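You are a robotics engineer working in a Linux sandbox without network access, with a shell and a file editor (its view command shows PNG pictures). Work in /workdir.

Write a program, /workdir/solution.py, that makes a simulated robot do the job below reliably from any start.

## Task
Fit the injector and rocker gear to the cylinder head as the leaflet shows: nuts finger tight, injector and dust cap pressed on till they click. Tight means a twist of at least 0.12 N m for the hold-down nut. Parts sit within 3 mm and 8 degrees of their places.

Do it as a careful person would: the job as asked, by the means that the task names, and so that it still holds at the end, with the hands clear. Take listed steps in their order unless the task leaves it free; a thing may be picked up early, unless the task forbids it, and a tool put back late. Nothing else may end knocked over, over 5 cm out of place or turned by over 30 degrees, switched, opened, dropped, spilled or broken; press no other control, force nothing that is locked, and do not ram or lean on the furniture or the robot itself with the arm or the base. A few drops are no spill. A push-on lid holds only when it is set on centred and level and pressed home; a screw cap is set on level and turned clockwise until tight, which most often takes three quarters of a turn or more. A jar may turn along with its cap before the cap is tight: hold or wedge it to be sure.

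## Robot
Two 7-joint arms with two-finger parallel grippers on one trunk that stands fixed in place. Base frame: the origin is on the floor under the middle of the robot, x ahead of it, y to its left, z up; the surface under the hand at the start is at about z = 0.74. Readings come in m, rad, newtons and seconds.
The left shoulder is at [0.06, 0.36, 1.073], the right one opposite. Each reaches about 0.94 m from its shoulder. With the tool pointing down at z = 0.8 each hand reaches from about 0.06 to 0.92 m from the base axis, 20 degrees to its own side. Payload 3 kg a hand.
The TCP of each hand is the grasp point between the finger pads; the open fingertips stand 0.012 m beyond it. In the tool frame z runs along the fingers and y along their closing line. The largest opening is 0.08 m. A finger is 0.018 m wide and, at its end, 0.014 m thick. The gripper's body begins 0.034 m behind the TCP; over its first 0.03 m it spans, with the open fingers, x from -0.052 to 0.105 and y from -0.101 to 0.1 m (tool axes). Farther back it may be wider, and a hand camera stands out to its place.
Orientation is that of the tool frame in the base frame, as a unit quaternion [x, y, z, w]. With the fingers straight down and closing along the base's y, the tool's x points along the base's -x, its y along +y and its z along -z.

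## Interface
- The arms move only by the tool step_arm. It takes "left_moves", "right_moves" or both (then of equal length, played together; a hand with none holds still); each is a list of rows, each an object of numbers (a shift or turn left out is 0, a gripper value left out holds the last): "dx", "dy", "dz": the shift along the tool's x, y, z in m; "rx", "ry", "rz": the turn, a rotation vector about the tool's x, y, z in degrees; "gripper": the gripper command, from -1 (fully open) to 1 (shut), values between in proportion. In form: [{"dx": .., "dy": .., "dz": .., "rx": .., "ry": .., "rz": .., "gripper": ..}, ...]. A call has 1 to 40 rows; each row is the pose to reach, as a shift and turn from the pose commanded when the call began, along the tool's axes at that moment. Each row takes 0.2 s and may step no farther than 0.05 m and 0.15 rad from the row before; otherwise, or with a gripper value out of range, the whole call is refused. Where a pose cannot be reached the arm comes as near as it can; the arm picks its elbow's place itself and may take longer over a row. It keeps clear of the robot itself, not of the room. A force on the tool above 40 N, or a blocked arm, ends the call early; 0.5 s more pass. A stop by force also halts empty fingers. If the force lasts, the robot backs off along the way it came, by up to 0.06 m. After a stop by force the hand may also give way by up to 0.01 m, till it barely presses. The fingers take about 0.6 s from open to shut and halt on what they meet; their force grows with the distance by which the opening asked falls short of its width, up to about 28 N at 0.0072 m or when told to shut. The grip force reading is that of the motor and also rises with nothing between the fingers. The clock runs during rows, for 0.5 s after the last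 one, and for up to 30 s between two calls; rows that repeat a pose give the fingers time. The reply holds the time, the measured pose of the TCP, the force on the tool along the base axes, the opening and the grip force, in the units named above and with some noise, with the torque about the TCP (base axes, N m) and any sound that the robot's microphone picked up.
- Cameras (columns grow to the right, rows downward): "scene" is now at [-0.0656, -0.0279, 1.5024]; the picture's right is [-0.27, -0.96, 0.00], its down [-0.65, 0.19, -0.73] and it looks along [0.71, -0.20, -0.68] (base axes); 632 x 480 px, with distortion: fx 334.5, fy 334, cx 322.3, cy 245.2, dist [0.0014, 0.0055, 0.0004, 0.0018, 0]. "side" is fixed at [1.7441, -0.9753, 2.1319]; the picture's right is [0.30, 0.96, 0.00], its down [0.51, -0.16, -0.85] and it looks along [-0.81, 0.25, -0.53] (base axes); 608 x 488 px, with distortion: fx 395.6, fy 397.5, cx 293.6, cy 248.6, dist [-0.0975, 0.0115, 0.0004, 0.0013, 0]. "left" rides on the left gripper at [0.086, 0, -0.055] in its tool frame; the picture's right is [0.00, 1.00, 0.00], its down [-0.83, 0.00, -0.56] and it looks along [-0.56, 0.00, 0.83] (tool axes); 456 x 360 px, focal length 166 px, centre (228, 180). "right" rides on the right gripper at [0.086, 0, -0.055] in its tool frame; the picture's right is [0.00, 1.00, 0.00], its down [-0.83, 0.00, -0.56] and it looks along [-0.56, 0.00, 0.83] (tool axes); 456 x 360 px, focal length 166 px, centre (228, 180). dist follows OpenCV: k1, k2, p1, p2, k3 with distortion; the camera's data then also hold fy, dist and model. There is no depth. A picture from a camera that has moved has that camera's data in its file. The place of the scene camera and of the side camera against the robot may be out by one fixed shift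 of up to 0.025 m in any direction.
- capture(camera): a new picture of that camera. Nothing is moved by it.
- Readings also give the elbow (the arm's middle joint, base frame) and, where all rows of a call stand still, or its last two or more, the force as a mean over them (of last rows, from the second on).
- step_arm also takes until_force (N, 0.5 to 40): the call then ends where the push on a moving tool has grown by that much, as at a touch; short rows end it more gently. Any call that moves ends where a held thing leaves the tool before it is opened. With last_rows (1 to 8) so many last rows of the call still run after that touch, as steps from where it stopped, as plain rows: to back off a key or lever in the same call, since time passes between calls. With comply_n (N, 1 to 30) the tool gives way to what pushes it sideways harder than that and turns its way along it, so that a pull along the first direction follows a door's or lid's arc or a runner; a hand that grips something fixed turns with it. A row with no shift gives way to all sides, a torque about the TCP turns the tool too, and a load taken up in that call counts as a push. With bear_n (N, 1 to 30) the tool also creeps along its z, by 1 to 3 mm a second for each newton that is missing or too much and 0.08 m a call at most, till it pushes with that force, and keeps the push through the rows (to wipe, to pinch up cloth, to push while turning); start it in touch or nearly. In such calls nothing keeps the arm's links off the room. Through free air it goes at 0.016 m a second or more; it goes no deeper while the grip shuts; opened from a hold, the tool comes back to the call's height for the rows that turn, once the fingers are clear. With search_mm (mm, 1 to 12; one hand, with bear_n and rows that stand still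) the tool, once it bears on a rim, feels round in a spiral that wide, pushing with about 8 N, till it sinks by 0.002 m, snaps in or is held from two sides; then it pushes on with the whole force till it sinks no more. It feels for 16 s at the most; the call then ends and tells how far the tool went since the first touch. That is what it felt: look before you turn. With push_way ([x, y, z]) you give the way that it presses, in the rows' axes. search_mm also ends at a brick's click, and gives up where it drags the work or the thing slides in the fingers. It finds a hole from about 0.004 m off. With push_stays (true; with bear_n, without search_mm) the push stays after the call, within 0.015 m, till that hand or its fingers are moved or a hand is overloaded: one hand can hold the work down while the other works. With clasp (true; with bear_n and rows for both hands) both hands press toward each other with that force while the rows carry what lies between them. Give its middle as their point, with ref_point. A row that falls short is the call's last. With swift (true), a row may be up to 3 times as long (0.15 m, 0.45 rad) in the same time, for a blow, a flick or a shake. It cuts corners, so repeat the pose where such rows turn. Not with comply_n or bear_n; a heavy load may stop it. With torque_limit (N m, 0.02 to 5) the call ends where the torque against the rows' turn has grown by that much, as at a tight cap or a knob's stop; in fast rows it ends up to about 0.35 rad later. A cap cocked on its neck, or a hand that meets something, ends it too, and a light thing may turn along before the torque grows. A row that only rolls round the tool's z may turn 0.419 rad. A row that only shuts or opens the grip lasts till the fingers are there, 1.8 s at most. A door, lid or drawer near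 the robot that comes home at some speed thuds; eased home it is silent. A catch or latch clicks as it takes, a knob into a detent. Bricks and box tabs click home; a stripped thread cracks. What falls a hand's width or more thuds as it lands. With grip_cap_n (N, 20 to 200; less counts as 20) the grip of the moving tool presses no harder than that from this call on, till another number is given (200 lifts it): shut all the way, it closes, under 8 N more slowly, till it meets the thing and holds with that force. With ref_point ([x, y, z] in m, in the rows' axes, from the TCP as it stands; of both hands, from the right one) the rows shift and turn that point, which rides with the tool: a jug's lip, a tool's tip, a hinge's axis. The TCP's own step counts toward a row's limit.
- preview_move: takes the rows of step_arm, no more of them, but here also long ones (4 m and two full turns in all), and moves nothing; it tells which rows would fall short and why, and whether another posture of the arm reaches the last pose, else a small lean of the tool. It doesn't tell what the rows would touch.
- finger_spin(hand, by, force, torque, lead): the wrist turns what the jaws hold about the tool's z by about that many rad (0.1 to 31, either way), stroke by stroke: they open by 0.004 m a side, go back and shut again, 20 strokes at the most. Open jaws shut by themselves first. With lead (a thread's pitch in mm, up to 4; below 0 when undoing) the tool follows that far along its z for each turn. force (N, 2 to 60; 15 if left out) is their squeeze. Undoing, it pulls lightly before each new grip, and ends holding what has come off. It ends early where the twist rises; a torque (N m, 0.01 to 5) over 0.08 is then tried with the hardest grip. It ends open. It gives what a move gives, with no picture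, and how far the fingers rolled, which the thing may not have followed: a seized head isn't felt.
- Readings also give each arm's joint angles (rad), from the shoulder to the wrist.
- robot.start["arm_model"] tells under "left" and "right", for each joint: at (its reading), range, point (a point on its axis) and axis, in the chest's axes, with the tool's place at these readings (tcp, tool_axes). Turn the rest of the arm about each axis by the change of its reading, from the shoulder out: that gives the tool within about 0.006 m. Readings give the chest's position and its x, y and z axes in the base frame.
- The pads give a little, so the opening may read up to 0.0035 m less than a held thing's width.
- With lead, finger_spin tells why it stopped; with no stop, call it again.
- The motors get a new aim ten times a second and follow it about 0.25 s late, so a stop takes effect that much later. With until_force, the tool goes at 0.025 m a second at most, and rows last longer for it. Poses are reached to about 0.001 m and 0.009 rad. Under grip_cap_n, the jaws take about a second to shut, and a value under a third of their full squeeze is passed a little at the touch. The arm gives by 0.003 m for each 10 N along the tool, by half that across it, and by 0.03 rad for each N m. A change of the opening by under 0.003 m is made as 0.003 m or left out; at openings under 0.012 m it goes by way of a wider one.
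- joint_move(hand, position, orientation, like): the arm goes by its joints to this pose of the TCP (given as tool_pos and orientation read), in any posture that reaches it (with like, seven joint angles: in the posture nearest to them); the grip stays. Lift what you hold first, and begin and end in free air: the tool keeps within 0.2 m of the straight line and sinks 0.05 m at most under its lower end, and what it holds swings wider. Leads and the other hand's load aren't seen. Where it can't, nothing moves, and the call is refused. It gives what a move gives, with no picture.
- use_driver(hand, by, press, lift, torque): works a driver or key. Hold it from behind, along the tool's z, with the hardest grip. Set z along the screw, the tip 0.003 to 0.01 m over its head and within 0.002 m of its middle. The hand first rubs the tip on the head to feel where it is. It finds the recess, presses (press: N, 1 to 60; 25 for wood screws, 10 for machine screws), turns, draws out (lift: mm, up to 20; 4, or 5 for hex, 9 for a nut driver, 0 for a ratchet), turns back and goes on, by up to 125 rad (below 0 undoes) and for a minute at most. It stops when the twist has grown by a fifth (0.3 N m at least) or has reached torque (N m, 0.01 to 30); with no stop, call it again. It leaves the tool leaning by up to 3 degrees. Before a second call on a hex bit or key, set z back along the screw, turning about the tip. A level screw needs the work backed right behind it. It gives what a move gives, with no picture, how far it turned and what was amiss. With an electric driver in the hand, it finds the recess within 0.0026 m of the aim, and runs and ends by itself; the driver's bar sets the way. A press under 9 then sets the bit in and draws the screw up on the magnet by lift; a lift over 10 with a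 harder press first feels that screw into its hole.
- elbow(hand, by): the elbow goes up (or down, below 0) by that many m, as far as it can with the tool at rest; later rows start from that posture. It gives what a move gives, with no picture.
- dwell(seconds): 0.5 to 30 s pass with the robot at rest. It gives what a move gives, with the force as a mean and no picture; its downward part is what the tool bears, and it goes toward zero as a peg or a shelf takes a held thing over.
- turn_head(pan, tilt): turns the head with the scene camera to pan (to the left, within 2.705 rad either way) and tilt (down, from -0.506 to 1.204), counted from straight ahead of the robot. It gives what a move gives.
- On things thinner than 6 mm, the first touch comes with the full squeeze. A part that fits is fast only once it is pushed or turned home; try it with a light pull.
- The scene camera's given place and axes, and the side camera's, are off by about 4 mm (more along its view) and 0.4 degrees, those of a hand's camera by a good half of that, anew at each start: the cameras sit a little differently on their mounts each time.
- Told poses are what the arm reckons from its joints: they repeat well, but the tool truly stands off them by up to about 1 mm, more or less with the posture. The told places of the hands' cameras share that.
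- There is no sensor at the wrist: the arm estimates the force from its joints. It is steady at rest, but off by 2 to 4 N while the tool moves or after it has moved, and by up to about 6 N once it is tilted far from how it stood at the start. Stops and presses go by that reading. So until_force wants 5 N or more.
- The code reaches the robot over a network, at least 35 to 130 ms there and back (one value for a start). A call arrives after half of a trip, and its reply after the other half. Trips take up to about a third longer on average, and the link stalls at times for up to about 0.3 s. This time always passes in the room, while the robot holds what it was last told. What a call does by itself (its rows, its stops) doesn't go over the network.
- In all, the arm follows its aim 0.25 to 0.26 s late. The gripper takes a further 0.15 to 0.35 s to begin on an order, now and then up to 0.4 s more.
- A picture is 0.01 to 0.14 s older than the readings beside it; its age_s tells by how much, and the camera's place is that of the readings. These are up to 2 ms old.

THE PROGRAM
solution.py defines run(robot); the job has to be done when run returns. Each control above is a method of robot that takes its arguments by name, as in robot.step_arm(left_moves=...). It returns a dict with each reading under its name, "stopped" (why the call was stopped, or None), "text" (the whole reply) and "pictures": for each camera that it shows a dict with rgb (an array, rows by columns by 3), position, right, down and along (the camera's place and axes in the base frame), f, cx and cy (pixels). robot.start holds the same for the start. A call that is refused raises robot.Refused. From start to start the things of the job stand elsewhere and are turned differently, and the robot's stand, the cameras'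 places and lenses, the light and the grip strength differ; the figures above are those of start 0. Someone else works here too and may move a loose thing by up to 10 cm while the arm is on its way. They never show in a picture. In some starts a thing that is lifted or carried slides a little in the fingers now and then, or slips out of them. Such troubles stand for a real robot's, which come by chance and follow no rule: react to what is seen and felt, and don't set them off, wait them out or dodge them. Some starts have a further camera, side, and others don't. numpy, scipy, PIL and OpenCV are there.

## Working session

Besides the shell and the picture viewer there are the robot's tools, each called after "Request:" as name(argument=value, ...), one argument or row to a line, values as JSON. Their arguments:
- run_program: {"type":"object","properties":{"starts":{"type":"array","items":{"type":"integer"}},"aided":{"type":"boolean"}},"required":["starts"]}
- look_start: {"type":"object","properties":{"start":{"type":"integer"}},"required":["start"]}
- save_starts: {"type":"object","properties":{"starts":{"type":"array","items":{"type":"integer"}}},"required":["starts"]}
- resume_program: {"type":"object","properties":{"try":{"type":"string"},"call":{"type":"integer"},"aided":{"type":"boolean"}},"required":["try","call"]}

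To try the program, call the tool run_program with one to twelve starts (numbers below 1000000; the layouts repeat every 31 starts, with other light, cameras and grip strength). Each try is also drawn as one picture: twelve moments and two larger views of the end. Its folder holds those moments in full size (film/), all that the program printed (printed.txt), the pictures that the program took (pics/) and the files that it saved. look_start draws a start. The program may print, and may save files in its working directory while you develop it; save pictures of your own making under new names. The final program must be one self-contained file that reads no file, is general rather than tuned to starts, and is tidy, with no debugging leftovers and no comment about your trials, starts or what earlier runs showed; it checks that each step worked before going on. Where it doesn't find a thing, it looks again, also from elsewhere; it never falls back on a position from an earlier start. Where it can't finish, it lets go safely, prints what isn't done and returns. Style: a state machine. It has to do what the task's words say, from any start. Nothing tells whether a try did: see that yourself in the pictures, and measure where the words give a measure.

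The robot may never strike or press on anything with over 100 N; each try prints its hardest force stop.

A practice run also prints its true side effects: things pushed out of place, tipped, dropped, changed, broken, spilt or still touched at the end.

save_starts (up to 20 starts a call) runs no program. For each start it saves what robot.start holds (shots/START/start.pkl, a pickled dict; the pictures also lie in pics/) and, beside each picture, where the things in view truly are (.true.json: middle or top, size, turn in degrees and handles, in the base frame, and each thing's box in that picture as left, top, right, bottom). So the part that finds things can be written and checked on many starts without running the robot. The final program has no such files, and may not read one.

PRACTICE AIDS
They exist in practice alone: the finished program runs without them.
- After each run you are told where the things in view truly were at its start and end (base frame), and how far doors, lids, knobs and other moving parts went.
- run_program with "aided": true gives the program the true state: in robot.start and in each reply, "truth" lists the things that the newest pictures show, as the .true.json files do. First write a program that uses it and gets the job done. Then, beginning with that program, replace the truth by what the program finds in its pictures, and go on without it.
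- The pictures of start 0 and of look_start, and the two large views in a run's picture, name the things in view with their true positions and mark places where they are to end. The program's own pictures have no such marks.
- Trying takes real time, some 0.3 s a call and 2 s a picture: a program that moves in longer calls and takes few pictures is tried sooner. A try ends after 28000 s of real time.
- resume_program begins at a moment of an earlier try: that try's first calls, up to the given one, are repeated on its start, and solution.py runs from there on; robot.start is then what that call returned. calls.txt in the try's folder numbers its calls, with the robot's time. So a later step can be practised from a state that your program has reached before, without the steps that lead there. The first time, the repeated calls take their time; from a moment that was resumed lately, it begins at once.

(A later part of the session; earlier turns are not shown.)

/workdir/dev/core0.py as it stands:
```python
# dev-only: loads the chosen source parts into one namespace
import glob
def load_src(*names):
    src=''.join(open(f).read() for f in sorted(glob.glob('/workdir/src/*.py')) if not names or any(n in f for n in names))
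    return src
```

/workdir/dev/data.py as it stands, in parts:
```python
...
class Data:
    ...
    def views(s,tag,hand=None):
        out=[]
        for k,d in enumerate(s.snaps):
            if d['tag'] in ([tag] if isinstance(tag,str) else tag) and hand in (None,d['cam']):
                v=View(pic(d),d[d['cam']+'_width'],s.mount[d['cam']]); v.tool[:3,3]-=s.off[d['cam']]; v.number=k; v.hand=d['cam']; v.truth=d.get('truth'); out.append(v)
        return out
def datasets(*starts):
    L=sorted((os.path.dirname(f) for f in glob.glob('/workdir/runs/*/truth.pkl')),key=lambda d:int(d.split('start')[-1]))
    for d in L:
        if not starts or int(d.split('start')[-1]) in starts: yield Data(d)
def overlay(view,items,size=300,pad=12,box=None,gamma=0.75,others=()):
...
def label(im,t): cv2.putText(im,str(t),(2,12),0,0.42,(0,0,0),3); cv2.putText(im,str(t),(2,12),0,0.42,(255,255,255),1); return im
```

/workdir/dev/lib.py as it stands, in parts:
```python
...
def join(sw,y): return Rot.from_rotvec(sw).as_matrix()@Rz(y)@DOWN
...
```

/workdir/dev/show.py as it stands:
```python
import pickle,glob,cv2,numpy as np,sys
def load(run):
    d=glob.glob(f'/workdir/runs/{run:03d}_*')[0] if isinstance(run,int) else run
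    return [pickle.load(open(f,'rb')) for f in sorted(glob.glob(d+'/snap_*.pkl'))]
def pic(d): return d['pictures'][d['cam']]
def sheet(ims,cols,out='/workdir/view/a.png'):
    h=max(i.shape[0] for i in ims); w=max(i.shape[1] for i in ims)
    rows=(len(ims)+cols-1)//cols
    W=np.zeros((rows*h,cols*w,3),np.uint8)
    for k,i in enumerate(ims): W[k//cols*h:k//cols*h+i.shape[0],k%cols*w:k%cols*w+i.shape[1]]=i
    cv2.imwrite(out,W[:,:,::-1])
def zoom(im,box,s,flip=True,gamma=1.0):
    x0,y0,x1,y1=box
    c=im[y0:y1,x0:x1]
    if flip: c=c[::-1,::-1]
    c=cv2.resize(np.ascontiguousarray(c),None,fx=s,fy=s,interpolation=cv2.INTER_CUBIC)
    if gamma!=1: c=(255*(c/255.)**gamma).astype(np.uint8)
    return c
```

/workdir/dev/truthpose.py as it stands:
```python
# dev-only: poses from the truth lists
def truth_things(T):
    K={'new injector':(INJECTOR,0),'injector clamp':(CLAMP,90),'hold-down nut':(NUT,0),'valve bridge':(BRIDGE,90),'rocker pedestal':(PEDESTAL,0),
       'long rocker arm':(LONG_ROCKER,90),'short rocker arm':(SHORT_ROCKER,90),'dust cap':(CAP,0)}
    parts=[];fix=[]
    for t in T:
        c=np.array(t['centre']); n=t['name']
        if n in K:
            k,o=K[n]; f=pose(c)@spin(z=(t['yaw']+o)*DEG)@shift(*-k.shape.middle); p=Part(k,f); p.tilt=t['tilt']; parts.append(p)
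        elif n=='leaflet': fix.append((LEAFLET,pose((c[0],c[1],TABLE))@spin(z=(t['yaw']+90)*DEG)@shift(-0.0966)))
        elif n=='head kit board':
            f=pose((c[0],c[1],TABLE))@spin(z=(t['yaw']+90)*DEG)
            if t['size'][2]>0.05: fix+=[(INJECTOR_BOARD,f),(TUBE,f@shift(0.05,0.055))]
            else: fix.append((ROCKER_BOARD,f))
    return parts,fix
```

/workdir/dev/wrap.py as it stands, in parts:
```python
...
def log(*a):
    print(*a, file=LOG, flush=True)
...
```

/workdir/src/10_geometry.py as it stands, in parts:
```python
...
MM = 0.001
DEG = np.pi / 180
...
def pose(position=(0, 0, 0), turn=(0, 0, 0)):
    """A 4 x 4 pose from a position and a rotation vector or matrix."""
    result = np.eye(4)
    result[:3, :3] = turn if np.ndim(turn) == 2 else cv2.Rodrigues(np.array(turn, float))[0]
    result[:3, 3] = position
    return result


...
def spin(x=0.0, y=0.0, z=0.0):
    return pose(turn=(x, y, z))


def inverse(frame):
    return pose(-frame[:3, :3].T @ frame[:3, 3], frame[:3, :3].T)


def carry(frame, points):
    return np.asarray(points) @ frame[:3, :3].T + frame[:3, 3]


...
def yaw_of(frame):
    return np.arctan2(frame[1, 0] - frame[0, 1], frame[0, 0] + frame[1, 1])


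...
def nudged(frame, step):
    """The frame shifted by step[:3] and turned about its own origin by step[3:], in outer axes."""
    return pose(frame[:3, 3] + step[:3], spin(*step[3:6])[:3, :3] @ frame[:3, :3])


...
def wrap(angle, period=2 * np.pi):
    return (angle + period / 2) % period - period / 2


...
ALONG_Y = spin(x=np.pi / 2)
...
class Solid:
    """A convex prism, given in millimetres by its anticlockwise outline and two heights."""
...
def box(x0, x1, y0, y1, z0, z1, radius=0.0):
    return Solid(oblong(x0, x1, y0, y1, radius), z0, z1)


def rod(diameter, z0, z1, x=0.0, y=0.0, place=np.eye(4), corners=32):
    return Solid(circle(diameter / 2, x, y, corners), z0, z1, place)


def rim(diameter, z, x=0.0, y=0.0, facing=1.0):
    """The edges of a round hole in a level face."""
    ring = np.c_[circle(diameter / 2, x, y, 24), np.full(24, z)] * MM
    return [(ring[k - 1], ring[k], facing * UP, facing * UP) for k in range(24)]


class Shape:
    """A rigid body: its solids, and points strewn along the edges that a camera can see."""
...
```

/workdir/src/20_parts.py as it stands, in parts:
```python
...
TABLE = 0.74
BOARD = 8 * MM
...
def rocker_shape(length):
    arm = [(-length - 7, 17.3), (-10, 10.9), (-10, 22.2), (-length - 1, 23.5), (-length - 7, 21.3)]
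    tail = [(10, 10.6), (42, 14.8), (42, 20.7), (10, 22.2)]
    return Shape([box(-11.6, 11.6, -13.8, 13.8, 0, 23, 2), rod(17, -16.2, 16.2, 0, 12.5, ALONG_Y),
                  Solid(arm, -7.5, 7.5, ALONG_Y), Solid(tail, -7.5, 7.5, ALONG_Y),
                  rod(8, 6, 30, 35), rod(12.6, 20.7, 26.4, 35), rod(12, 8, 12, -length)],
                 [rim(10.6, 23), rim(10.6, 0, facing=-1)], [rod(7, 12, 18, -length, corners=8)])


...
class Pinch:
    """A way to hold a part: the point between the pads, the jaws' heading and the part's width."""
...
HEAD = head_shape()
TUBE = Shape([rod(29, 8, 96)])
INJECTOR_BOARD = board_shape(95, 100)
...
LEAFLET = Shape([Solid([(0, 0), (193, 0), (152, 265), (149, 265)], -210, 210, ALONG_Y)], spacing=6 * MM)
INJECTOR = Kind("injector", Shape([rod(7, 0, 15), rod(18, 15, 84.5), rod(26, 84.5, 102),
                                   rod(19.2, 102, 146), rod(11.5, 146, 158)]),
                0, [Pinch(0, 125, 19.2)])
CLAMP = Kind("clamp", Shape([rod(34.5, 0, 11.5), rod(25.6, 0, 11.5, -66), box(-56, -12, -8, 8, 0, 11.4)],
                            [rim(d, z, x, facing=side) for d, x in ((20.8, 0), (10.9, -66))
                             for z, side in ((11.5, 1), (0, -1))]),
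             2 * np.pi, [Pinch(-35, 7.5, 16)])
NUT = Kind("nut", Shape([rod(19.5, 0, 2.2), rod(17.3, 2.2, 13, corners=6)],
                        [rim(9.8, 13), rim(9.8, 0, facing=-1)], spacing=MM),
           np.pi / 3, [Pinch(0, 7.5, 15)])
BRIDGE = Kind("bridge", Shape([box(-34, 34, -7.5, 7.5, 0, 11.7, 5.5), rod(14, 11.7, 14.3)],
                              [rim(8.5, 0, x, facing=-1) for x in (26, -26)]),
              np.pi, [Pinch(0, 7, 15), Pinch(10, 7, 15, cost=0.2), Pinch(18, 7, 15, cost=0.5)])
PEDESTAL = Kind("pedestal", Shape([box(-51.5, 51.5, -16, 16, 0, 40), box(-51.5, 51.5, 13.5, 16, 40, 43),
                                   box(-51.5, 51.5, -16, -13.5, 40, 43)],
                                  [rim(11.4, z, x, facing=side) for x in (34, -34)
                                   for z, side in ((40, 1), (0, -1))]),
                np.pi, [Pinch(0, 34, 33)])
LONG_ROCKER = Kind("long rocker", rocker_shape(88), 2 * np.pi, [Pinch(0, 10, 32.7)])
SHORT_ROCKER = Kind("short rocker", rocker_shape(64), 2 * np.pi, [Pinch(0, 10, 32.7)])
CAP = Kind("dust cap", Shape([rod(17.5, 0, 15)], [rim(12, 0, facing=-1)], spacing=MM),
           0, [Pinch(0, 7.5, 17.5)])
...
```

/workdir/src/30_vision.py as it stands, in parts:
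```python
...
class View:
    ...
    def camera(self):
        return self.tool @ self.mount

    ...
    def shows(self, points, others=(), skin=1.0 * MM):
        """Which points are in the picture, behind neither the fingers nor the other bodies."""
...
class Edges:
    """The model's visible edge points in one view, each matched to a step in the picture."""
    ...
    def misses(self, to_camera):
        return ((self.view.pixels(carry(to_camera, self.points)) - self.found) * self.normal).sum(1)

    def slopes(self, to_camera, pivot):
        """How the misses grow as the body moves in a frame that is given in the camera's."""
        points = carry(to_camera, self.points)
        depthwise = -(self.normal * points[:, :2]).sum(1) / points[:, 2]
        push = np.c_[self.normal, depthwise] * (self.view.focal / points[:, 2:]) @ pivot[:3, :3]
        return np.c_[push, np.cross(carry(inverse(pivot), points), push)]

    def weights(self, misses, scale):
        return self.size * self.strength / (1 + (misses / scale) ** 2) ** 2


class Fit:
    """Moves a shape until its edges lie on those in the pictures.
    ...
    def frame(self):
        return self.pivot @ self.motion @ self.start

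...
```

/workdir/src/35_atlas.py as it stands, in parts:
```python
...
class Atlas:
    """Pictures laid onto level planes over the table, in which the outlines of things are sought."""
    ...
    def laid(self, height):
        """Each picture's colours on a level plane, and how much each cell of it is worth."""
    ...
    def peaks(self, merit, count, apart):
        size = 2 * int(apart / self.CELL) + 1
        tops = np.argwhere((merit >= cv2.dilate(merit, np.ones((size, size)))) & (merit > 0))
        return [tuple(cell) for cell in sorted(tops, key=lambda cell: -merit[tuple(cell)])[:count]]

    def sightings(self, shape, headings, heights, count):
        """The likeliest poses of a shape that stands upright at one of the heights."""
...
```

View /workdir/view/a.png

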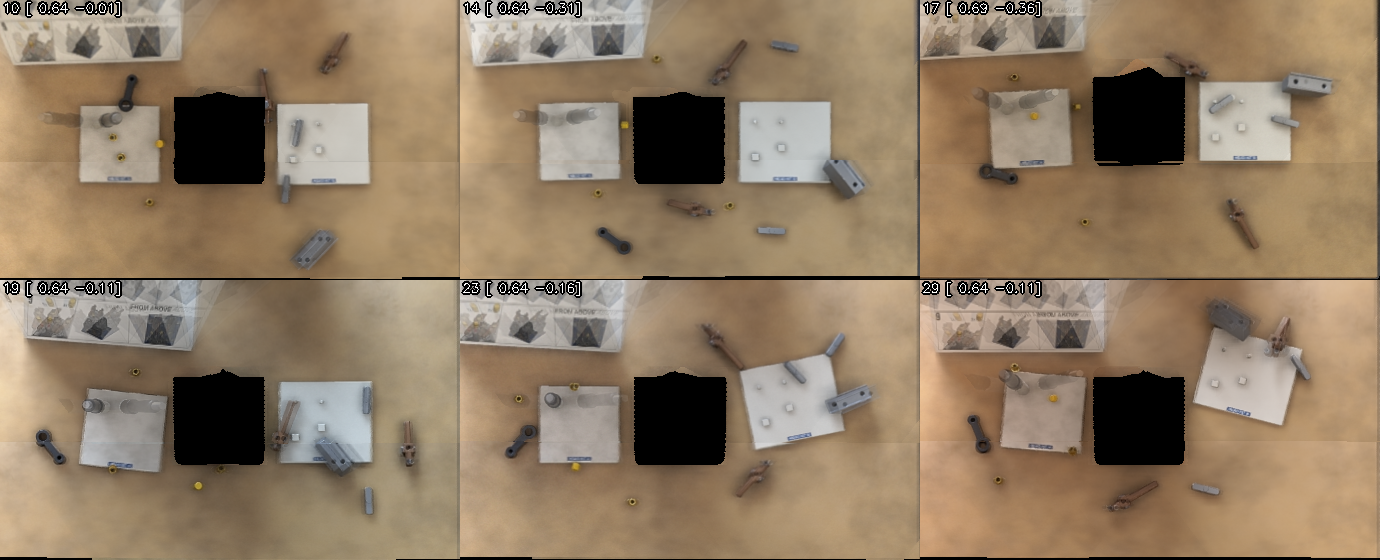

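```bash
cd /workdir && cat dev/m_parts.py dev/measure.py && python3 - <<'E'
exec(open('/workdir/dev/data.py').read())
da=next(datasets(19))
for t in da.T: print({k:v for k,v in t.items() if k not in('box',)})
E
```

```text
exec(open('/workdir/dev/ortho.py').read())
S=load(7); S6=load(6)
def G(d): return type('o',(),d)
def rocker(d):
    g=G(d); L=64
    So=[box(-g.hx,g.hx,-g.hy,g.hy,0,g.hz,2),rod(g.disc,-g.dy,g.dy,0,g.dz,ALONG_Y),
     Solid([(g.tip,g.tipb),(-10,g.rootb),(-10,g.roott),(g.tip+6,g.tipt),(g.tip,g.tipt2)],-g.ay,g.ay,ALONG_Y),
     Solid([(10,g.trb),(g.tail,g.tb),(g.tail,g.tt),(10,g.trt)],-g.ay,g.ay,ALONG_Y),
     rod(g.scr,5,g.scrz,g.sx),rod(g.lock,g.tt,g.lockz,g.sx),rod(g.foot,g.footz,g.footz+4,g.fx)]
    return FrozenShape(So,[rim(g.hole,g.hz)])
def clamp(d):
    g=G(d); return FrozenShape([rod(g.big,0,g.h),rod(g.small,0,g.h,g.sx),box(-56,-12,-g.by,g.by,0,g.bh)],[rim(g.bhole,g.h),rim(g.shole,g.h,g.sx)])
def bridge(d):
    g=G(d); return FrozenShape([box(-g.l,g.l,-g.w,g.w,0,g.h,g.r),rod(g.disc,g.h,g.dh)])
def ped(d):
    g=G(d); return FrozenShape([box(-g.l,g.l,-g.w,g.w,0,g.h),box(-g.l,g.l,g.ri,g.ro,g.h,g.rh),box(-g.l,g.l,-g.ro,-g.ri,g.h,g.rh)],[rim(g.hole,g.h,s*g.hx) for s in (1,-1)])
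def nut(d):
    g=G(d); return FrozenShape([rod(g.fl,0,g.fh),rod(g.ac,g.fh,g.h,corners=6)],[rim(g.hole,g.h)],spacing=1e-3)
def cap(d):
    g=G(d); return FrozenShape([rod(g.d,0,g.h)],spacing=1e-3)
def inj(d):
    g=G(d); return FrozenShape([rod(g.col,g.c0,g.c1),rod(g.body,g.c1,g.b1),rod(g.th,g.b1,g.top),rod(g.tube,-4,g.c0)])
J=[(rocker,dict(hx=11.5,hy=14,hz=24,disc=17,dy=16.5,dz=14,tip=-70,tipb=16,rootb=10,roott=22,tipt=23,tipt2=20,ay=7,trb=9,tail=42.5,tb=12,tt=21,trt=22,scr=9,scrz=30,sx=36,lock=14,lockz=26,foot=12,footz=7,fx=-64,hole=11),[S6[i] for i in (19,20,21,22,23,24,25,26,28)],pose((0.657,-0.4545,0.748),(0,0,2*DEG))),
(clamp,dict(big=33.5,h=12,small=25,sx=-66,by=8,bh=11.9,bhole=21,shole=11),S[10:17],pose((0.418,-0.025,0.74),(0,0,-12*DEG))@shift(0.0305)),
(bridge,dict(l=34,w=7.5,h=13,r=6,disc=14,dh=14),S6[24:29]+[S6[19],S6[20],S6[23]],pose((0.63,-0.525,0.748),(0,0,-17*DEG))),
(ped,dict(l=52,w=16.5,h=40,ri=13,ro=16.4,rh=43,hole=11,hx=34),S6[29:34],pose((0.382,-0.535,0.74),(0,0,85*DEG))),
(nut,dict(fl=20,fh=2,ac=17,h=13,hole=10),S[0:7],pose((0.547,0.192,0.74),(0,0,-171*DEG))),
(cap,dict(d=18,h=15),S[7:10],pose((0.587,0.07,0.748))),
(inj,dict(col=26,c0=84,c1=102,body=19,b1=146,th=12,top=158,tube=28),S[17:19]+[S[40]],pose((0.694,0.081,0.752)))]
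ims=[]
for b,D,sn,f in J:
    print('==',b.__name__); Vs=[mkview(d) for d in sn]; mo=MO[sn[0]['cam']]
    kw=dict(mount_sig=(2e-4,)*3+(3e-4,)*3,jit=2e-4)
    _,sh,F,_=measure(b,D,[],Vs,f,mo,(3e-3,3e-3,1e-3,1e-5,1e-5,0.5),reaches=(5,4,3,2),**kw)
    d,sh,F,_=measure(b,D,list(D),Vs,F[0],mo,(3e-3,3e-3,1e-3,1e-5,1e-5,0.1),dsig=1.5,reaches=(3,3,2,2,1.5),**kw)
    ims+=[overlay(Vs[k],sh,F[k],400,pad=6) for k in (0,2)]
sheet(ims,5)
import sys; sys.path.insert(0,'/workdir/dev')
from core0 import load_src
exec(load_src('00_','10_','30_'))
from show import *
np.set_printoptions(precision=2,suppress=True,linewidth=170)
class FrozenShape(Shape):
    memo=None
    def share_out(self,l,s):
        m=FrozenShape.memo
        if 'c' not in m: m['c']=Shape.share_out(l,s)
        return m['c']
    def exposed(self,*a):
        m=FrozenShape.memo
        if 'k' not in m: m['k']=Shape.exposed(self,*a)
        return m['k']
def mkview(d,mount=None):
    return View(pic(d),d[d['cam']+'_width'],CAMERA_MOUNT.copy() if mount is None else mount)
def overlay(view,shape,frame,s=4,pad=15,others=(),box=None,gamma=0.75):
    e=Edges(view,shape,frame,2,others)
    if box is None:
        lo=np.maximum(e.at.min(0)-pad,0).astype(int); hi=np.minimum(e.at.max(0)+pad,[456,360]).astype(int)
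    else: lo,hi=np.array(box[:2]),np.array(box[2:])
    if s>20: s=s/max(hi-lo)
    im=cv2.resize(view.rgb[lo[1]:hi[1],lo[0]:hi[0]],None,fx=s,fy=s,interpolation=cv2.INTER_CUBIC)
    im=(255*(np.clip(im,0,255)/255)**gamma).astype(np.uint8)
    if e.count:
      for p,o in zip(e.at,e.outline):
        q=(p-lo+0.5)*s-0.5; cv2.circle(im,(int(q[0]*16),int(q[1]*16)),12,(255,0,0) if o else (0,255,0),-1,cv2.LINE_AA,4)
    return im[::-1,::-1]
def measure(build,dims,free,views,frames,mount,pose_sig,mount_sig=(3e-3,)*3+(5e-3,)*3,reaches=(5,4,3,2,2,1.5,1.5),jit=0.3e-3,others=lambda v:(),dsig=2.0,held=False):
    """frames: one pose for all views (in the base, or in the tool with held); views get their own small shift."""
    dims=dict(dims); d0=dict(dims); nv=len(views); nd=len(free)
    x=np.zeros(12+3*nv); sig=np.r_[pose_sig,mount_sig,np.full(3*nv,jit),np.full(nd,dsig)]
    tools=[v.tool.copy() for v in views]
    def F(x,k): 
        f=nudged(frames,x[:6]); f=tools[k]@f if held else f
        return shift(*x[12+3*k:15+3*k])@f
    def M(x,k): return inverse(tools[k]@nudged(mount,x[6:12]))@F(x,k)
    for reach in reaches:
        FrozenShape.memo={}; sh=build(dims); pert=[build({**dims,n:dims[n]+0.01}) for n in free]
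        E=[]
        for k,v in enumerate(views):
            v.mount=nudged(mount,x[6:12]); E.append(Edges(v,sh,F(x,k),reach,others(v)))
        dd=np.zeros(nd); dP=np.array([(p.points-sh.points)/0.01 for p in pert]).reshape(nd,len(sh.points),3)
        for it in range(4):
            H=np.diag(1/sig**2); g=np.r_[x,[dims[n]+dd[i]-d0[n] for i,n in enumerate(free)]]/sig**2; rms=[]
            for k,e in enumerate(E):
                if not e.count: continue
                base=sh.points[e.index]+np.tensordot(dd,dP[:,e.index],1); e.points=base
                r=e.misses(M(x,k)); J=np.zeros((e.count,len(sig)))
                for j in list(range(12))+[12+3*k,13+3*k,14+3*k]:
                    y=x.copy(); y[j]+=1e-5; J[:,j]=(e.misses(M(y,k))-r)/1e-5
                m=M(x,k)
                for j in range(nd):
                    e.points=base+0.01*dP[j,e.index]; J[:,len(x)+j]=(e.misses(m)-r)/0.01
                w=e.weights(r,max(0.7,reach/2.5))*0.5
                H+=J.T@(J*w[:,None]); g+=J.T@(w*r); rms.append(np.sqrt((w*r*r).sum()/w.sum()))
            st=-np.linalg.solve(H,g); x+=st[:len(x)]; dd+=st[len(x):]
        for i,n in enumerate(free): dims[n]+=dd[i]
    sd=np.sqrt(np.diag(np.linalg.inv(H)))
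    f=nudged(frames,x[:6]); print('pose',f[:3,3]*1000,turn_of(f)/DEG,'sd',sd[:3]*1000)
    mo=nudged(mount,x[6:12]); print('mount',(mo[:3,3]-CAMERA_MOUNT[:3,3])*1000,turn_of(mo@inverse(CAMERA_MOUNT))/DEG,'sd',sd[6:9]*1000,sd[9:12]/DEG)
    print('jit rms',(x[12:].reshape(-1,3)*1000).std(0),'rms',np.array(rms))
    print(' '.join(f'{n}={dims[n]:.2f}({sd[len(x)+i]:.2f})' for i,n in enumerate(free)))
    FrozenShape.memo={}; sh=build(dims)
    for v in views: v.mount=mo
    return dims,sh,[F(x,k) for k in range(nv)],mo
{'name': 'injector clamp', 'centre': [0.582, 0.313, 0.746], 'size': [0.035, 0.096, 0.012], 'yaw': -51.0, 'tilt': 0, 'foot_top_z': [0.74, 0.752]}
{'name': 'valve bridge', 'centre': [0.697, -0.477, 0.755], 'size': [0.015, 0.068, 0.014], 'yaw': 88.0, 'tilt': 0, 'foot_top_z': [0.748, 0.762]}
{'name': 'valve bridge', 'centre': [0.447, -0.482, 0.747], 'size': [0.015, 0.068, 0.014], 'yaw': -88.0, 'tilt': 0, 'foot_top_z': [0.74, 0.754]}
{'name': 'long rocker arm', 'centre': [0.631, -0.272, 0.764], 'size': [0.033, 0.137, 0.03], 'yaw': 69.0, 'tilt': 4, 'foot_top_z': [0.746, 0.782]}
{'name': 'short rocker arm', 'centre': [0.588, -0.58, 0.755], 'size': [0.033, 0.113, 0.03], 'yaw': 92.0, 'tilt': 0, 'foot_top_z': [0.74, 0.77]}
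{'name': 'rocker pedestal', 'centre': [0.556, -0.393, 0.769], 'size': [0.104, 0.033, 0.043], 'yaw': -141.0, 'tilt': 0, 'foot_top_z': [0.748, 0.791]}
{'name': 'new injector', 'centre': [0.68, 0.179, 0.831], 'size': [0.027, 0.027, 0.158], 'yaw': -96.0, 'tilt': 0, 'foot_top_z': [0.752, 0.909]}
{'name': 'dust cap', 'centre': [0.484, -0.057, 0.748], 'size': [0.018, 0.018, 0.015], 'yaw': 177.0, 'tilt': 0, 'foot_top_z': [0.74, 0.755]}
{'name': 'hold-down nut', 'centre': [0.526, 0.157, 0.751], 'size': [0.02, 0.02, 0.013], 'yaw': -86.0, 'tilt': 38, 'foot_top_z': [0.739, 0.764]}
{'name': 'hold-down nut', 'centre': [0.769, 0.101, 0.747], 'size': [0.02, 0.02, 0.013], 'yaw': -14.0, 'tilt': 0, 'foot_top_z': [0.74, 0.753]}
{'name': 'hold-down nut', 'centre': [0.529, -0.113, 0.747], 'size': [0.02, 0.02, 0.013], 'yaw': 94.0, 'tilt': 0, 'foot_top_z': [0.74, 0.753]}
{'name': 'head kit board', 'centre': [0.645, -0.375, 0.749], 'size': [0.23, 0.2, 0.018], 'yaw': -90.0, 'tilt': 0, 'foot_top_z': [0.74, 0.758]}
{'name': 'head kit board', 'centre': [0.625, 0.13, 0.788], 'size': [0.2, 0.19, 0.096], 'yaw': -96.0, 'tilt': 0, 'foot_top_z': [0.74, 0.836]}
{'name': 'leaflet', 'centre': [0.936, 0.164, 0.873], 'size': [0.42, 0.193, 0.265], 'yaw': -94.0, 'tilt': 0, 'foot_top_z': [0.74, 1.005]}
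```

```bash
cd /workdir && cat > dev/closeups.py <<'E'
# builds a light cache of all close-ups: (start, k, kind name, truth frame, tilt, views, others)
exec(open('/workdir/dev/data.py').read())
def cases(*starts):
    for da in datasets(*starts):
        for k,p in enumerate(da.parts):
            V=da.views(f'part{k}')
            if not V: continue
            # skip parts that were moved
            c=carry(p.frame,p.kind.shape.middle)
            tr=[t for v in V for t in (v.truth or []) if np.linalg.norm(np.subtract(t['centre'],c))<0.003]
            if len(tr)<len(V): continue
            others=[(HEAD,da.head[V[0].hand])]+da.fix+[(q.kind.shape,q.frame) for q in da.parts if q is not p and np.linalg.norm(q.frame[:3,3]-p.frame[:3,3])<0.2]
            yield da,k,p,V,others
E
cat > dev/m_all.py <<'E'
exec(open('/workdir/dev/closeups.py').read())
class FrozenShape(Shape):
    memo=None
    def share_out(self,l,s):
        m=FrozenShape.memo
        if 'c' not in m: m['c']=Shape.share_out(l,s)
        return m['c']
    def exposed(self,*a):
        m=FrozenShape.memo
        if 'k' not in m: m['k']=Shape.exposed(self,*a)
        return m['k']
def G(d): return type('o',(),d)
def rocker(L):
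  def f(d):
    g=G(d)
    So=[box(-g.hx,g.hx,-g.hy,g.hy,0,g.hz,2),rod(g.disc,-g.dy,g.dy,0,g.dz,ALONG_Y),
     Solid([(-L-g.tip,g.tipb),(-10,g.rootb),(-10,g.roott),(-L-g.tip+6,g.tipt),(-L-g.tip,g.tipt2)],-g.ay,g.ay,ALONG_Y),
     Solid([(10,g.trb),(g.tail,g.tb),(g.tail,g.tt),(10,g.trt)],-g.ay,g.ay,ALONG_Y),
     rod(g.scr,6,g.scrz,g.sx),rod(g.lock,g.tt,g.lockz,g.sx),rod(g.foot,g.footz,g.footz+4,-L-g.fx)]
    return FrozenShape(So,[rim(g.hole,g.hz)])
  return f
def clamp(d):
    g=G(d); return FrozenShape([rod(g.big,0,g.h),rod(g.small,0,g.h,g.sx),box(-56,-12,-g.by,g.by,0,g.bh)],[rim(g.bhole,g.h),rim(g.shole,g.h,g.sx)])
def bridge(d):
    g=G(d); return FrozenShape([box(-g.l,g.l,-g.w,g.w,0,g.h,g.r),rod(g.disc,g.h,g.dh)])
def ped(d):
    g=G(d); return FrozenShape([box(-g.l,g.l,-g.w,g.w,0,g.h),box(-g.rl,g.rl,g.ri,g.ro,g.h,g.rh),box(-g.rl,g.rl,-g.ro,-g.ri,g.h,g.rh)],[rim(g.hole,g.h,s*g.hx) for s in (1,-1)])
def nut(d):
    g=G(d); return FrozenShape([rod(g.fl,0,g.fh),rod(g.ac,g.fh,g.h,corners=6)],[rim(g.hole,g.h)],spacing=1e-3)
def cap(d):
    g=G(d); return FrozenShape([rod(g.d,0,g.h)],spacing=1e-3)
def inj(d):
    g=G(d); return FrozenShape([rod(g.col,g.c0,g.c1),rod(g.body,g.c1,g.b1),rod(g.th,g.b1,g.top),rod(g.tube,-4,g.c0)])
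R=dict(hx=11.6,hy=13.8,hz=23,disc=17,dy=16.2,dz=12.5,tip=7,tipb=17.3,rootb=10.9,roott=22.2,tipt=23.5,tipt2=21.3,ay=7.5,trb=10.6,tail=42,tb=14.8,tt=20.7,trt=22.2,scr=8,scrz=30,sx=35,lock=12.6,lockz=26.4,foot=12,footz=8,fx=0,hole=10.6)
J={'long rocker':(rocker(88),R),'short rocker':(rocker(64),R),
'clamp':(clamp,dict(big=34.5,h=11.5,small=25.6,sx=-66,by=8,bh=11.4,bhole=20.8,shole=10.9)),
'bridge':(bridge,dict(l=34,w=7.5,h=11.7,r=5.5,disc=14,dh=14.3)),
'pedestal':(ped,dict(l=51.5,rl=51.4,w=16,h=40,ri=13.5,ro=15.9,rh=43,hole=11.4,hx=34)),
'nut':(nut,dict(fl=19.5,fh=2.2,ac=17.3,h=13,hole=9.8)),
'dust cap':(cap,dict(d=17.5,h=15)),
'injector':(inj,dict(col=26,c0=84.5,c1=102,body=19.2,b1=146,th=11.5,top=158,tube=29))}
C={}
for da,k,p,V,others in cases():
    if p.tilt==0 and p.kind.name in sys.argv[1:]:
        f=p.frame.copy(); f[2,3]=0.752 if p.kind is INJECTOR else (0.74 if f[2,3]<0.744 else 0.748)
        if abs(f[2,3]-p.frame[2,3])>0.002: print('odd z',da.start,p.kind.name,p.frame[2,3]); continue
        if p.kind is NUT: f=max((Fit(NUT.shape,f@spin(z=a*DEG),V,(1e-3,1e-3,3e-4,1e-3,1e-3,.2),(3,2),others) for a in (0,30)),key=lambda f:f.support).frame
        C.setdefault(p.kind.name,[]).append([f,V,[o for o in others if o[0] is not TUBE or p.kind is not INJECTOR],np.zeros(6)])
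ims=[]
for name,L in C.items():
    build,dims=J[name]; dims=dict(dims); d0=dict(dims); free=list(dims); nd=len(free)
    sig=np.array([1.5e-3,1.5e-3,0.25e-3,1e-3,1e-3,0.03])
    for reach in (4,3,3,2,2,1.5,1.5):
        FrozenShape.memo={}; sh=build(dims); pert=[build({**dims,n:dims[n]+0.01}) for n in free]
        dP=np.array([(q.points-sh.points)/0.01 for q in pert])
        H=np.eye(nd)/2.**2; g=np.array([dims[n]-d0[n] for n in free])/2.**2; keep=[]
        for f,V,others,x in L:
            F=nudged(f,x); A=np.zeros((6+nd,6+nd)); b=np.zeros(6+nd); A[:6,:6]=np.diag(sig**-2.); b[:6]=x/sig**2
            for v in V:
                e=Edges(v,sh,F,reach,others)
                if not e.count: continue
                back=inverse(v.camera); m=back@F; r=e.misses(m); Jm=np.zeros((e.count,6+nd)); Jm[:,:6]=e.slopes(m,back@pose(F[:3,3])); base=e.points
                for j in range(nd): e.points=base+0.01*dP[j,e.index]; Jm[:,6+j]=(e.misses(m)-r)/0.01
                w=e.weights(r,max(0.7,reach/2.5))*0.2; A+=Jm.T@(Jm*w[:,None]); b+=Jm.T@(w*r)
            Ai=np.linalg.inv(A[:6,:6]); H+=A[6:,6:]-A[6:,:6]@Ai@A[:6,6:]; g+=b[6:]-A[6:,:6]@Ai@b[:6]; keep.append((Ai,A[:6,6:],b[:6]))
        st=-np.linalg.solve(H,g)
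        for (Ai,B,b),l in zip(keep,L): l[3]=l[3]-Ai@(b+B@st)
        for i,n in enumerate(free): dims[n]+=st[i]
    sd=np.sqrt(np.diag(np.linalg.inv(H))); X=np.array([l[3][:3]@l[0][:3,:3] for l in L])*1000
    print(name,len(L),' '.join(f'{n}={dims[n]:.2f}({sd[i]:.2f})' for i,n in enumerate(free)),'| pose mean',X.mean(0),'sd',X.std(0))
    FrozenShape.memo={}; sh=build(dims)
    for l in L[1:8:3]: ims.append(overlay(l[1][0],[(sh,nudged(l[0],l[3]))],280,pad=4))
sheet(ims,6,'/workdir/view/%s.png'%sys.argv[1][:2])
E
(python3 dev/m_all.py pedestal clamp nut 'dust cap' & python3 dev/m_all.py 'long rocker' 'short rocker' bridge injector; wait)
```

```text
bridge 55 l=33.98(0.05) w=7.48(0.02) h=11.18(0.06) r=5.46(0.13) disc=13.96(0.06) dh=14.15(0.09) | pose mean [0.02 0.04 0.01] sd [0.38 0.53 0.13]
short rocker 29 hx=11.57(0.04) hy=13.95(0.03) hz=22.97(0.08) disc=17.04(0.17) dy=16.09(0.04) dz=12.42(0.15) tip=7.05(0.09) tipb=17.08(0.22) rootb=10.75(0.25) roott=21.99(0.15) tipt=23.40(0.15) tipt2=21.84(0.16) ay=7.48(0.02) trb=10.72(0.36) tail=42.02(0.09) tb=14.87(0.25) tt=20.61(0.17) trt=21.99(0.18) scr=7.92(0.08) scrz=30.11(0.11) sx=34.94(0.05) lock=12.52(0.08) lockz=26.30(0.12) foot=12.11(0.38) footz=7.46(0.40) fx=0.13(0.19) hole=10.59(0.07) | pose mean [-0.14 -0.03  0.02] sd [0.46 0.44 0.17]
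injector 31 col=26.07(0.07) c0=84.94(0.16) c1=102.36(0.15) body=19.30(0.05) b1=146.06(0.10) th=11.85(0.05) top=158.09(0.14) tube=26.77(0.11) | pose mean [-0.3  -0.25  0.  ] sd [0.5  0.42 0.06]
long rocker 2 hx=11.63(0.19) hy=13.96(0.16) hz=22.82(0.29) disc=17.02(0.46) dy=16.13(0.18) dz=12.39(0.46) tip=7.17(0.30) tipb=17.16(0.76) rootb=10.61(0.58) roott=22.00(0.40) tipt=23.58(0.53) tipt2=21.14(0.72) ay=7.47(0.06) trb=10.42(0.68) tail=42.29(0.39) tb=14.76(0.65) tt=20.43(0.55) trt=21.99(0.49) scr=7.85(0.32) scrz=29.87(0.36) sx=34.86(0.23) lock=12.97(0.34) lockz=26.61(0.38) foot=12.39(1.24) footz=7.48(1.48) fx=-0.05(0.76) hole=10.57(0.33) | pose mean [-0.66  0.33 -0.01] sd [0.13 0.39 0.09]
clamp 24 big=34.80(0.05) h=11.27(0.07) small=25.76(0.06) sx=-66.03(0.06) by=8.47(0.03) bh=10.49(0.10) bhole=20.94(0.07) shole=11.07(0.10) | pose mean [-0.11  0.01  0.08] sd [0.5  0.67 0.22]
pedestal 20 l=51.22(0.04) rl=50.19(0.09) w=16.04(0.06) h=38.51(0.08) ri=14.27(0.02) ro=16.54(0.02) rh=42.85(0.07) hole=10.84(0.07) hx=33.78(0.05) | pose mean [ 0.07  0.08 -0.01] sd [0.43 0.37 0.28]
dust cap 28 d=17.49(0.06) h=14.49(0.12) | pose mean [-0.03 -0.04  0.01] sd [0.48 0.55 0.05]
nut 78 fl=19.37(0.05) fh=2.76(0.09) ac=17.26(0.05) h=12.59(0.06) hole=10.23(0.05) | pose mean [0.01 0.   0.01] sd [0.17 0.16 0.05]
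```

```bash
cd /workdir && python3 - <<'E'
import re
s=open('src/20_parts.py').read()
s=s.replace('''    arm = [(-length - 7, 17.3), (-10, 10.9), (-10, 22.2), (-length - 1, 23.5), (-length - 7, 21.3)]
    tail = [(10, 10.6), (42, 14.8), (42, 20.7), (10, 22.2)]
    return Shape([box(-11.6, 11.6, -13.8, 13.8, 0, 23, 2), rod(17, -16.2, 16.2, 0, 12.5, ALONG_Y),''','''    arm = [(-length - 7, 17.1), (-10, 10.7), (-10, 22), (-length - 1, 23.4), (-length - 7, 21.7)]
    tail = [(10, 10.7), (42, 14.8), (42, 20.6), (10, 22)]
    return Shape([box(-11.6, 11.6, -14, 14, 0, 23, 2), rod(17, -16.2, 16.2, 0, 12.4, ALONG_Y),''')
s=s.replace("rod(8, 6, 30, 35), rod(12.6, 20.7, 26.4, 35), rod(12, 8, 12, -length)]","rod(8, 6, 30, 35), rod(12.6, 20.6, 26.4, 35), rod(12, 7.5, 11.5, -length)]")
s=s.replace("[rod(7, 12, 18, -length, corners=8)]","[rod(7, 11.5, 18, -length, corners=8)]")
s=s.replace("TUBE = Shape([rod(29, 8, 96)])","TUBE = Shape([rod(27, 8, 96)])")
s=s.replace('''rod(18, 15, 84.5), rod(26, 84.5, 102),
                                   rod(19.2, 102, 146), rod(11.5, 146, 158)]''','''rod(18, 15, 84.9), rod(26, 84.9, 102.3),
                                   rod(19.3, 102.3, 146), rod(11.8, 146, 158)]''')
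s=s.replace('''rod(34.5, 0, 11.5), rod(25.6, 0, 11.5, -66), box(-56, -12, -8, 8, 0, 11.4)],
                            [rim(d, z, x, facing=side) for d, x in ((20.8, 0), (10.9, -66))
                             for z, side in ((11.5, 1), (0, -1))]),''','''rod(34.8, 0, 11.3), rod(25.8, 0, 11.3, -66), box(-56, -12, -8.5, 8.5, 0.5, 10.5)],
                            [rim(d, z, x, facing=side) for d, x in ((21, 0), (11, -66))
                             for z, side in ((11.3, 1), (0, -1))]),''')
s=s.replace("[Pinch(-35, 7.5, 16)]","[Pinch(-35, 7.5, 17)]")
s=s.replace('''rod(19.5, 0, 2.2), rod(17.3, 2.2, 13, corners=6)],
                        [rim(9.8, 13), rim(9.8, 0, facing=-1)]''','''rod(19.4, 0, 2.7), rod(17.3, 2.7, 12.6, corners=6)],
                        [rim(10.2, 12.6), rim(10.2, 0, facing=-1)]''')
s=s.replace("box(-34, 34, -7.5, 7.5, 0, 11.7, 5.5), rod(14, 11.7, 14.3)","box(-34, 34, -7.5, 7.5, 0, 11.2, 5.5), rod(14, 11.2, 14.2)")
s=s.replace('''box(-51.5, 51.5, -16, 16, 0, 40), box(-51.5, 51.5, 13.5, 16, 40, 43),
                                   box(-51.5, 51.5, -16, -13.5, 40, 43)],
                                  [rim(11.4, z, x, facing=side) for x in (34, -34)
                                   for z, side in ((40, 1), (0, -1))]),''','''box(-51.3, 51.3, -16.1, 16.1, 0, 38.5), box(-50.2, 50.2, 14.3, 16.5, 38.5, 42.9),
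                                   box(-50.2, 50.2, -16.5, -14.3, 38.5, 42.9)],
                                  [rim(10.9, z, x, facing=side) for x in (33.8, -33.8)
                                   for z, side in ((38.5, 1), (0, -1))]),''')
s=s.replace("rod(17.5, 0, 15)","rod(17.5, 0, 14.5)")
open('src/20_parts.py','w').write(s)
E
python3 - <<'E'
import cv2,numpy as np
a=cv2.imread('/workdir/view/pe.png'); b=cv2.imread('/workdir/view/lo.png'); W=np.vstack([a,b]) if a.shape[1]==b.shape[1] else a
cv2.imwrite('/workdir/view/a.png',cv2.resize(W,None,fx=0.85,fy=0.85,interpolation=cv2.INTER_AREA))
E
```

```text
(no output)
```

View /workdir/view/a.png

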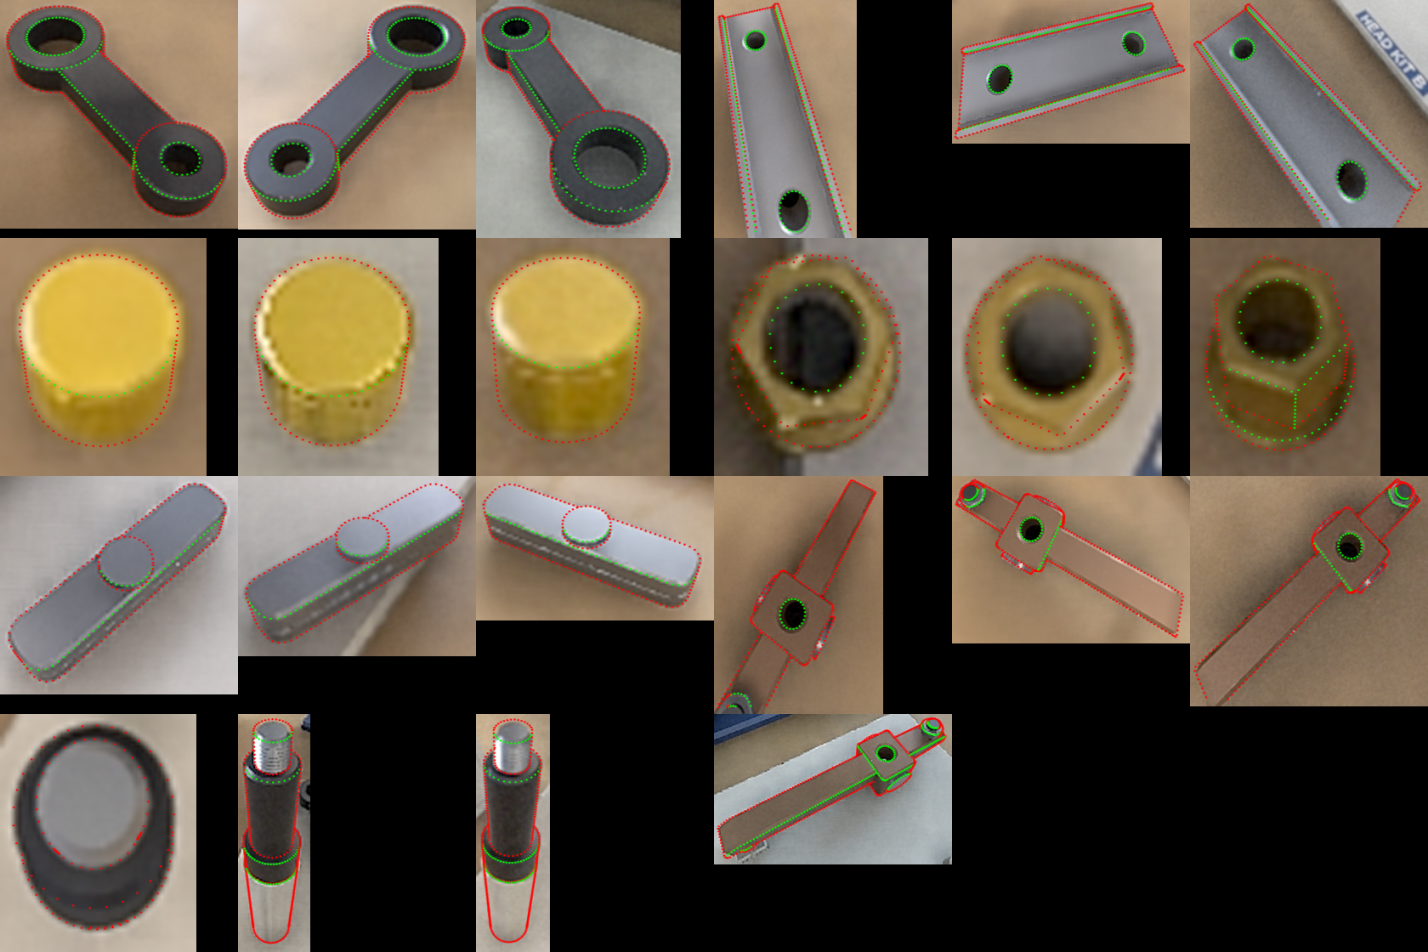

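```bash
cd /workdir && cat > dev/t_yel.py <<'E'
exec(open('/workdir/dev/data.py').read())
ims=[]
for da in datasets(*map(int,sys.argv[1:])):
    h=da.head['right']; A=Atlas(da.views(('survey','calibrate')),[(HEAD,h)]+[b for b in da.fix if b[0] is LEAFLET],(0.28,h[1,3]-0.6),(1.04,h[1,3]+0.6))
    tot=0;wt=0.3
    for c,w in A.laid(TABLE+0.012):
        y=np.log((c[...,1]+12)/(c[...,2]+12)); m=np.median(y[w>0.2*w.max()]) if w.max()>0 else 0
        tot=tot+(y-m)*w; wt=wt+w
    Y=tot/wt
    B=cv2.medianBlur(np.clip(Y*100+100,0,255).astype(np.uint8),21).astype(np.float32)/100-1
    M=cv2.GaussianBlur(Y-np.maximum(B,-9),(0,0),2)
    M2=cv2.GaussianBlur(np.maximum(Y-np.maximum(B,0),0),(0,0),2)
    P=[carry(p.frame,p.kind.shape.middle) for p in da.parts if p.kind in (NUT,CAP)]
    out=[]
    for c in A.peaks(M2,7,12*MM):
        d=min(np.linalg.norm(A.places[c]-p[:2]) for p in P)
        out.append(f"{'*' if d<0.012 else ''}{M2[c]*100:.0f}"+(f'({d*1000:.0f})' if 0.004<d<0.012 else ''))
    print(da.start,len(P),' '.join(out))
    ims.append(label(cv2.cvtColor(np.clip(M2*600,0,255).astype(np.uint8)[::-1,::-1],cv2.COLOR_GRAY2RGB),da.start))
sheet(ims[:6],3)
E
python3 dev/t_yel.py
```

```text
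0 4 *66 *33 *31(5) *24 3 3 3
1 4 *56(5) *35 *33(6) *32(4) 3 3 3
2 4 *58(4) *40(10) *36 *35(5) 3 2 2
3 4 *60 *34 *32 *28(11) 3 2 2
4 4 *62 *36 *35(10) *25 4 3 3
5 4 *57 *34 *32 *31 4 3 3
6 4 *62 *38(6) *35 *28 7 3 3
7 4 *41 *36 *34 *33 3 3 2
8 4 *56(6) *33 *27(5) *19(5) 3 3 2
9 4 *52 *38(9) *37 *14 3 2 2
10 4 *52 *38(5) *30 *29 3 3 2
11 4 *65(5) *39(9) *36 *35 3 2 2
12 4 *63 *33 *29 *27(5) 3 3 3
13 4 *64 *39(6) *35 *29 7 5 4
14 4 *65 *35 *34 *32 6 5 4
15 4 *60(5) *37(8) *33 *28 3 3 3
16 4 *62 *36(6) *33 *30 8 4 2
17 4 *64 *34 *28 *27(8) 5 4 4
18 4 *65 *35 *32 *21 4 3 3
19 4 *63 *37(9) *35 *26 2 2 2
20 4 *52 *35(9) *33 *33 4 4 3
21 4 *59 *33 *32(11) *26 3 3 3
22 4 *59(4) *36(10) *30(5) *29 2 2 2
23 4 *67 *36 *34 *24 6 5 4
24 4 *60 *30(5) *28 24 5 4 4
25 4 *64 *35 *33 *26 2 2 2
26 4 *53 *28 *27 *26 8 4 3
27 4 *59(9) *36 *31 *25 3 3 2
28 4 *59 *34 *34 *30 4 4 3
29 4 *60 *42 *37(4) *33(6) 4 3 3
30 4 *62(5) *38(9) *36(11) *33(5) 4 3 3
```

```bash
cd /workdir && cat > dev/t_det2.py <<'E'
exec(open('/workdir/dev/data.py').read())
def nearest(views,point,n):
    V=[v for v in views if v.shows(point[None])[0]]
    return sorted(V,key=lambda v:np.linalg.norm(v.camera[:3,3]-point))[:n]
for da in datasets(*map(int,sys.argv[1:])):
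    h=da.head['right']; t=time.time(); V=da.views(('survey','calibrate'))
    B=[(HEAD,h)]+[b for b in da.fix if b[0] in (LEAFLET,TUBE)]
    A=Atlas(V,B,(0.3,h[1,3]-0.58),(1.03,h[1,3]+0.58))
    out=[]
    for k in (PEDESTAL,CLAMP,LONG_ROCKER,SHORT_ROCKER,BRIDGE):
        S=A.sightings(k.shape,np.arange(0,k.period,7.5*DEG),[TABLE,TABLE+BOARD],6 if k is BRIDGE else 4)
        P=[p for p in da.parts if p.kind is k]
        def ok(f): return any(np.linalg.norm((carry(f,k.shape.middle)-carry(p.frame,k.shape.middle))[:2])<0.008 and abs(wrap(yaw_of(f)-yaw_of(p.frame),k.period))<0.3 for p in P)
        F=[Fit(k.shape,f,nearest(V,carry(f,k.shape.middle),5),(0.004,0.004,0.004,0.1,0.1,0.1),(2.5,2,1.5,1.5),B) for m,f in S]
        out.append(k.name[:3]+' '+' '.join(f"{'*' if ok(f.frame) else ''}{m*100:.0f}/{f.support*100:.0f}" for (m,_),f in zip(S,F)))
    print(da.start,' | '.join(out),round(time.time()-t),flush=True)
E
(python3 dev/t_det2.py 0 1 2 3 4 5 6 7 > /tmp/a.txt & python3 dev/t_det2.py 10 13 14 17 19 23 25 29 > /tmp/b.txt; wait); cat /tmp/a.txt /tmp/b.txt
```

```text
0 ped *54/49 29/20 28/19 28/22 | cla *61/74 29/32 27/32 27/31 | lon 38/65 *31/56 22/36 20/44 | sho *45/72 31/70 24/56 23/49 | bri *48/75 46/45 45/48 44/51 *43/69 42/49 19
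1 ped *58/51 36/16 34/12 33/20 | cla *63/69 28/27 28/30 28/25 | lon *29/67 29/46 23/27 22/17 | sho *33/56 28/64 21/16 21/17 | bri *57/67 52/41 46/51 45/38 43/47 *37/55 19
2 ped *53/42 34/19 33/14 33/9 | cla *57/63 26/27 25/26 22/16 | lon 26/36 24/22 *22/40 21/19 | sho *31/53 23/39 23/21 21/35 | bri 47/41 43/45 *43/49 40/35 *40/60 38/36 19
3 ped *44/46 33/19 31/15 31/16 | cla *53/43 31/31 23/26 23/29 | lon 37/54 *36/60 25/41 21/23 | sho *42/64 31/55 29/45 22/29 | bri *51/55 *48/60 44/49 42/54 41/43 39/48 19
4 ped *49/56 39/22 38/22 33/33 | cla *57/78 28/30 28/29 24/23 | lon *29/63 24/43 24/19 24/17 | sho 32/62 27/43 *26/57 24/31 | bri *61/67 53/45 *46/73 46/50 44/51 37/27 18
5 ped *53/50 32/15 30/13 30/20 | cla *56/67 23/31 23/26 22/27 | lon *34/65 28/45 21/39 20/22 | sho *32/55 31/62 22/42 21/38 | bri *57/70 *54/65 45/44 44/44 43/55 42/56 18
6 ped *48/43 31/30 31/9 29/25 | cla *55/57 26/26 25/24 22/22 | lon *34/61 25/42 25/35 23/33 | sho 34/58 29/35 *29/48 27/36 | bri 56/47 48/44 *47/57 42/38 41/45 *41/66 19
7 ped *69/51 36/27 29/10 27/23 | cla *57/75 28/38 28/33 27/38 | lon *27/46 24/50 23/28 21/23 | sho 29/51 27/30 *25/55 25/31 | bri *46/72 *45/61 45/49 44/52 42/40 35/45 18
10 ped *52/43 31/16 31/17 31/16 | cla *54/39 33/29 31/26 21/18 | lon 24/45 20/26 19/36 19/21 | sho *29/51 23/22 22/35 19/24 | bri *51/57 46/46 *45/64 41/44 40/45 35/29 19
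13 ped *42/38 28/17 28/8 27/20 | cla *58/76 29/32 27/36 26/35 | lon *43/68 28/56 24/32 22/39 | sho 35/60 *32/66 27/42 23/29 | bri *52/63 52/42 *49/70 45/56 45/54 36/51 19
14 ped *52/51 32/22 31/8 29/16 | cla *64/73 29/32 29/33 28/29 | lon *27/53 26/45 20/20 19/23 | sho *29/54 28/50 19/20 19/19 | bri *62/63 53/45 45/45 42/44 *40/67 35/36 19
17 ped *54/50 35/25 34/14 34/25 | cla *47/60 22/32 22/28 22/22 | lon 31/48 *30/56 24/16 22/19 | sho *31/51 28/52 21/17 21/38 | bri 54/36 48/51 *48/61 *47/58 41/42 40/40 19
19 ped *60/58 31/26 28/19 28/26 | cla *63/76 31/36 31/37 31/35 | lon *41/60 25/53 22/40 21/28 | sho 36/59 *30/63 25/43 23/29 | bri *46/68 42/57 *40/66 32/41 32/35 32/52 18
23 ped *53/56 29/9 26/20 26/23 | cla *59/69 28/35 27/36 27/34 | lon *27/56 21/39 19/33 18/21 | sho 26/54 *26/51 20/38 19/22 | bri *49/66 44/45 43/39 41/59 *37/40 35/30 19
25 ped *54/47 30/33 29/6 29/9 | cla *57/65 29/31 25/29 22/21 | lon 23/46 *20/35 20/26 18/18 | sho *27/51 24/36 23/30 22/25 | bri *63/60 45/48 45/42 44/46 *39/52 35/34 19
29 ped 27/8 27/7 *27/31 27/8 | cla *62/75 30/40 28/33 28/36 | lon *32/55 17/26 17/25 16/31 | sho 27/51 20/28 18/36 16/22 | bri *61/62 45/48 44/48 42/48 35/48 *35/45 19
```

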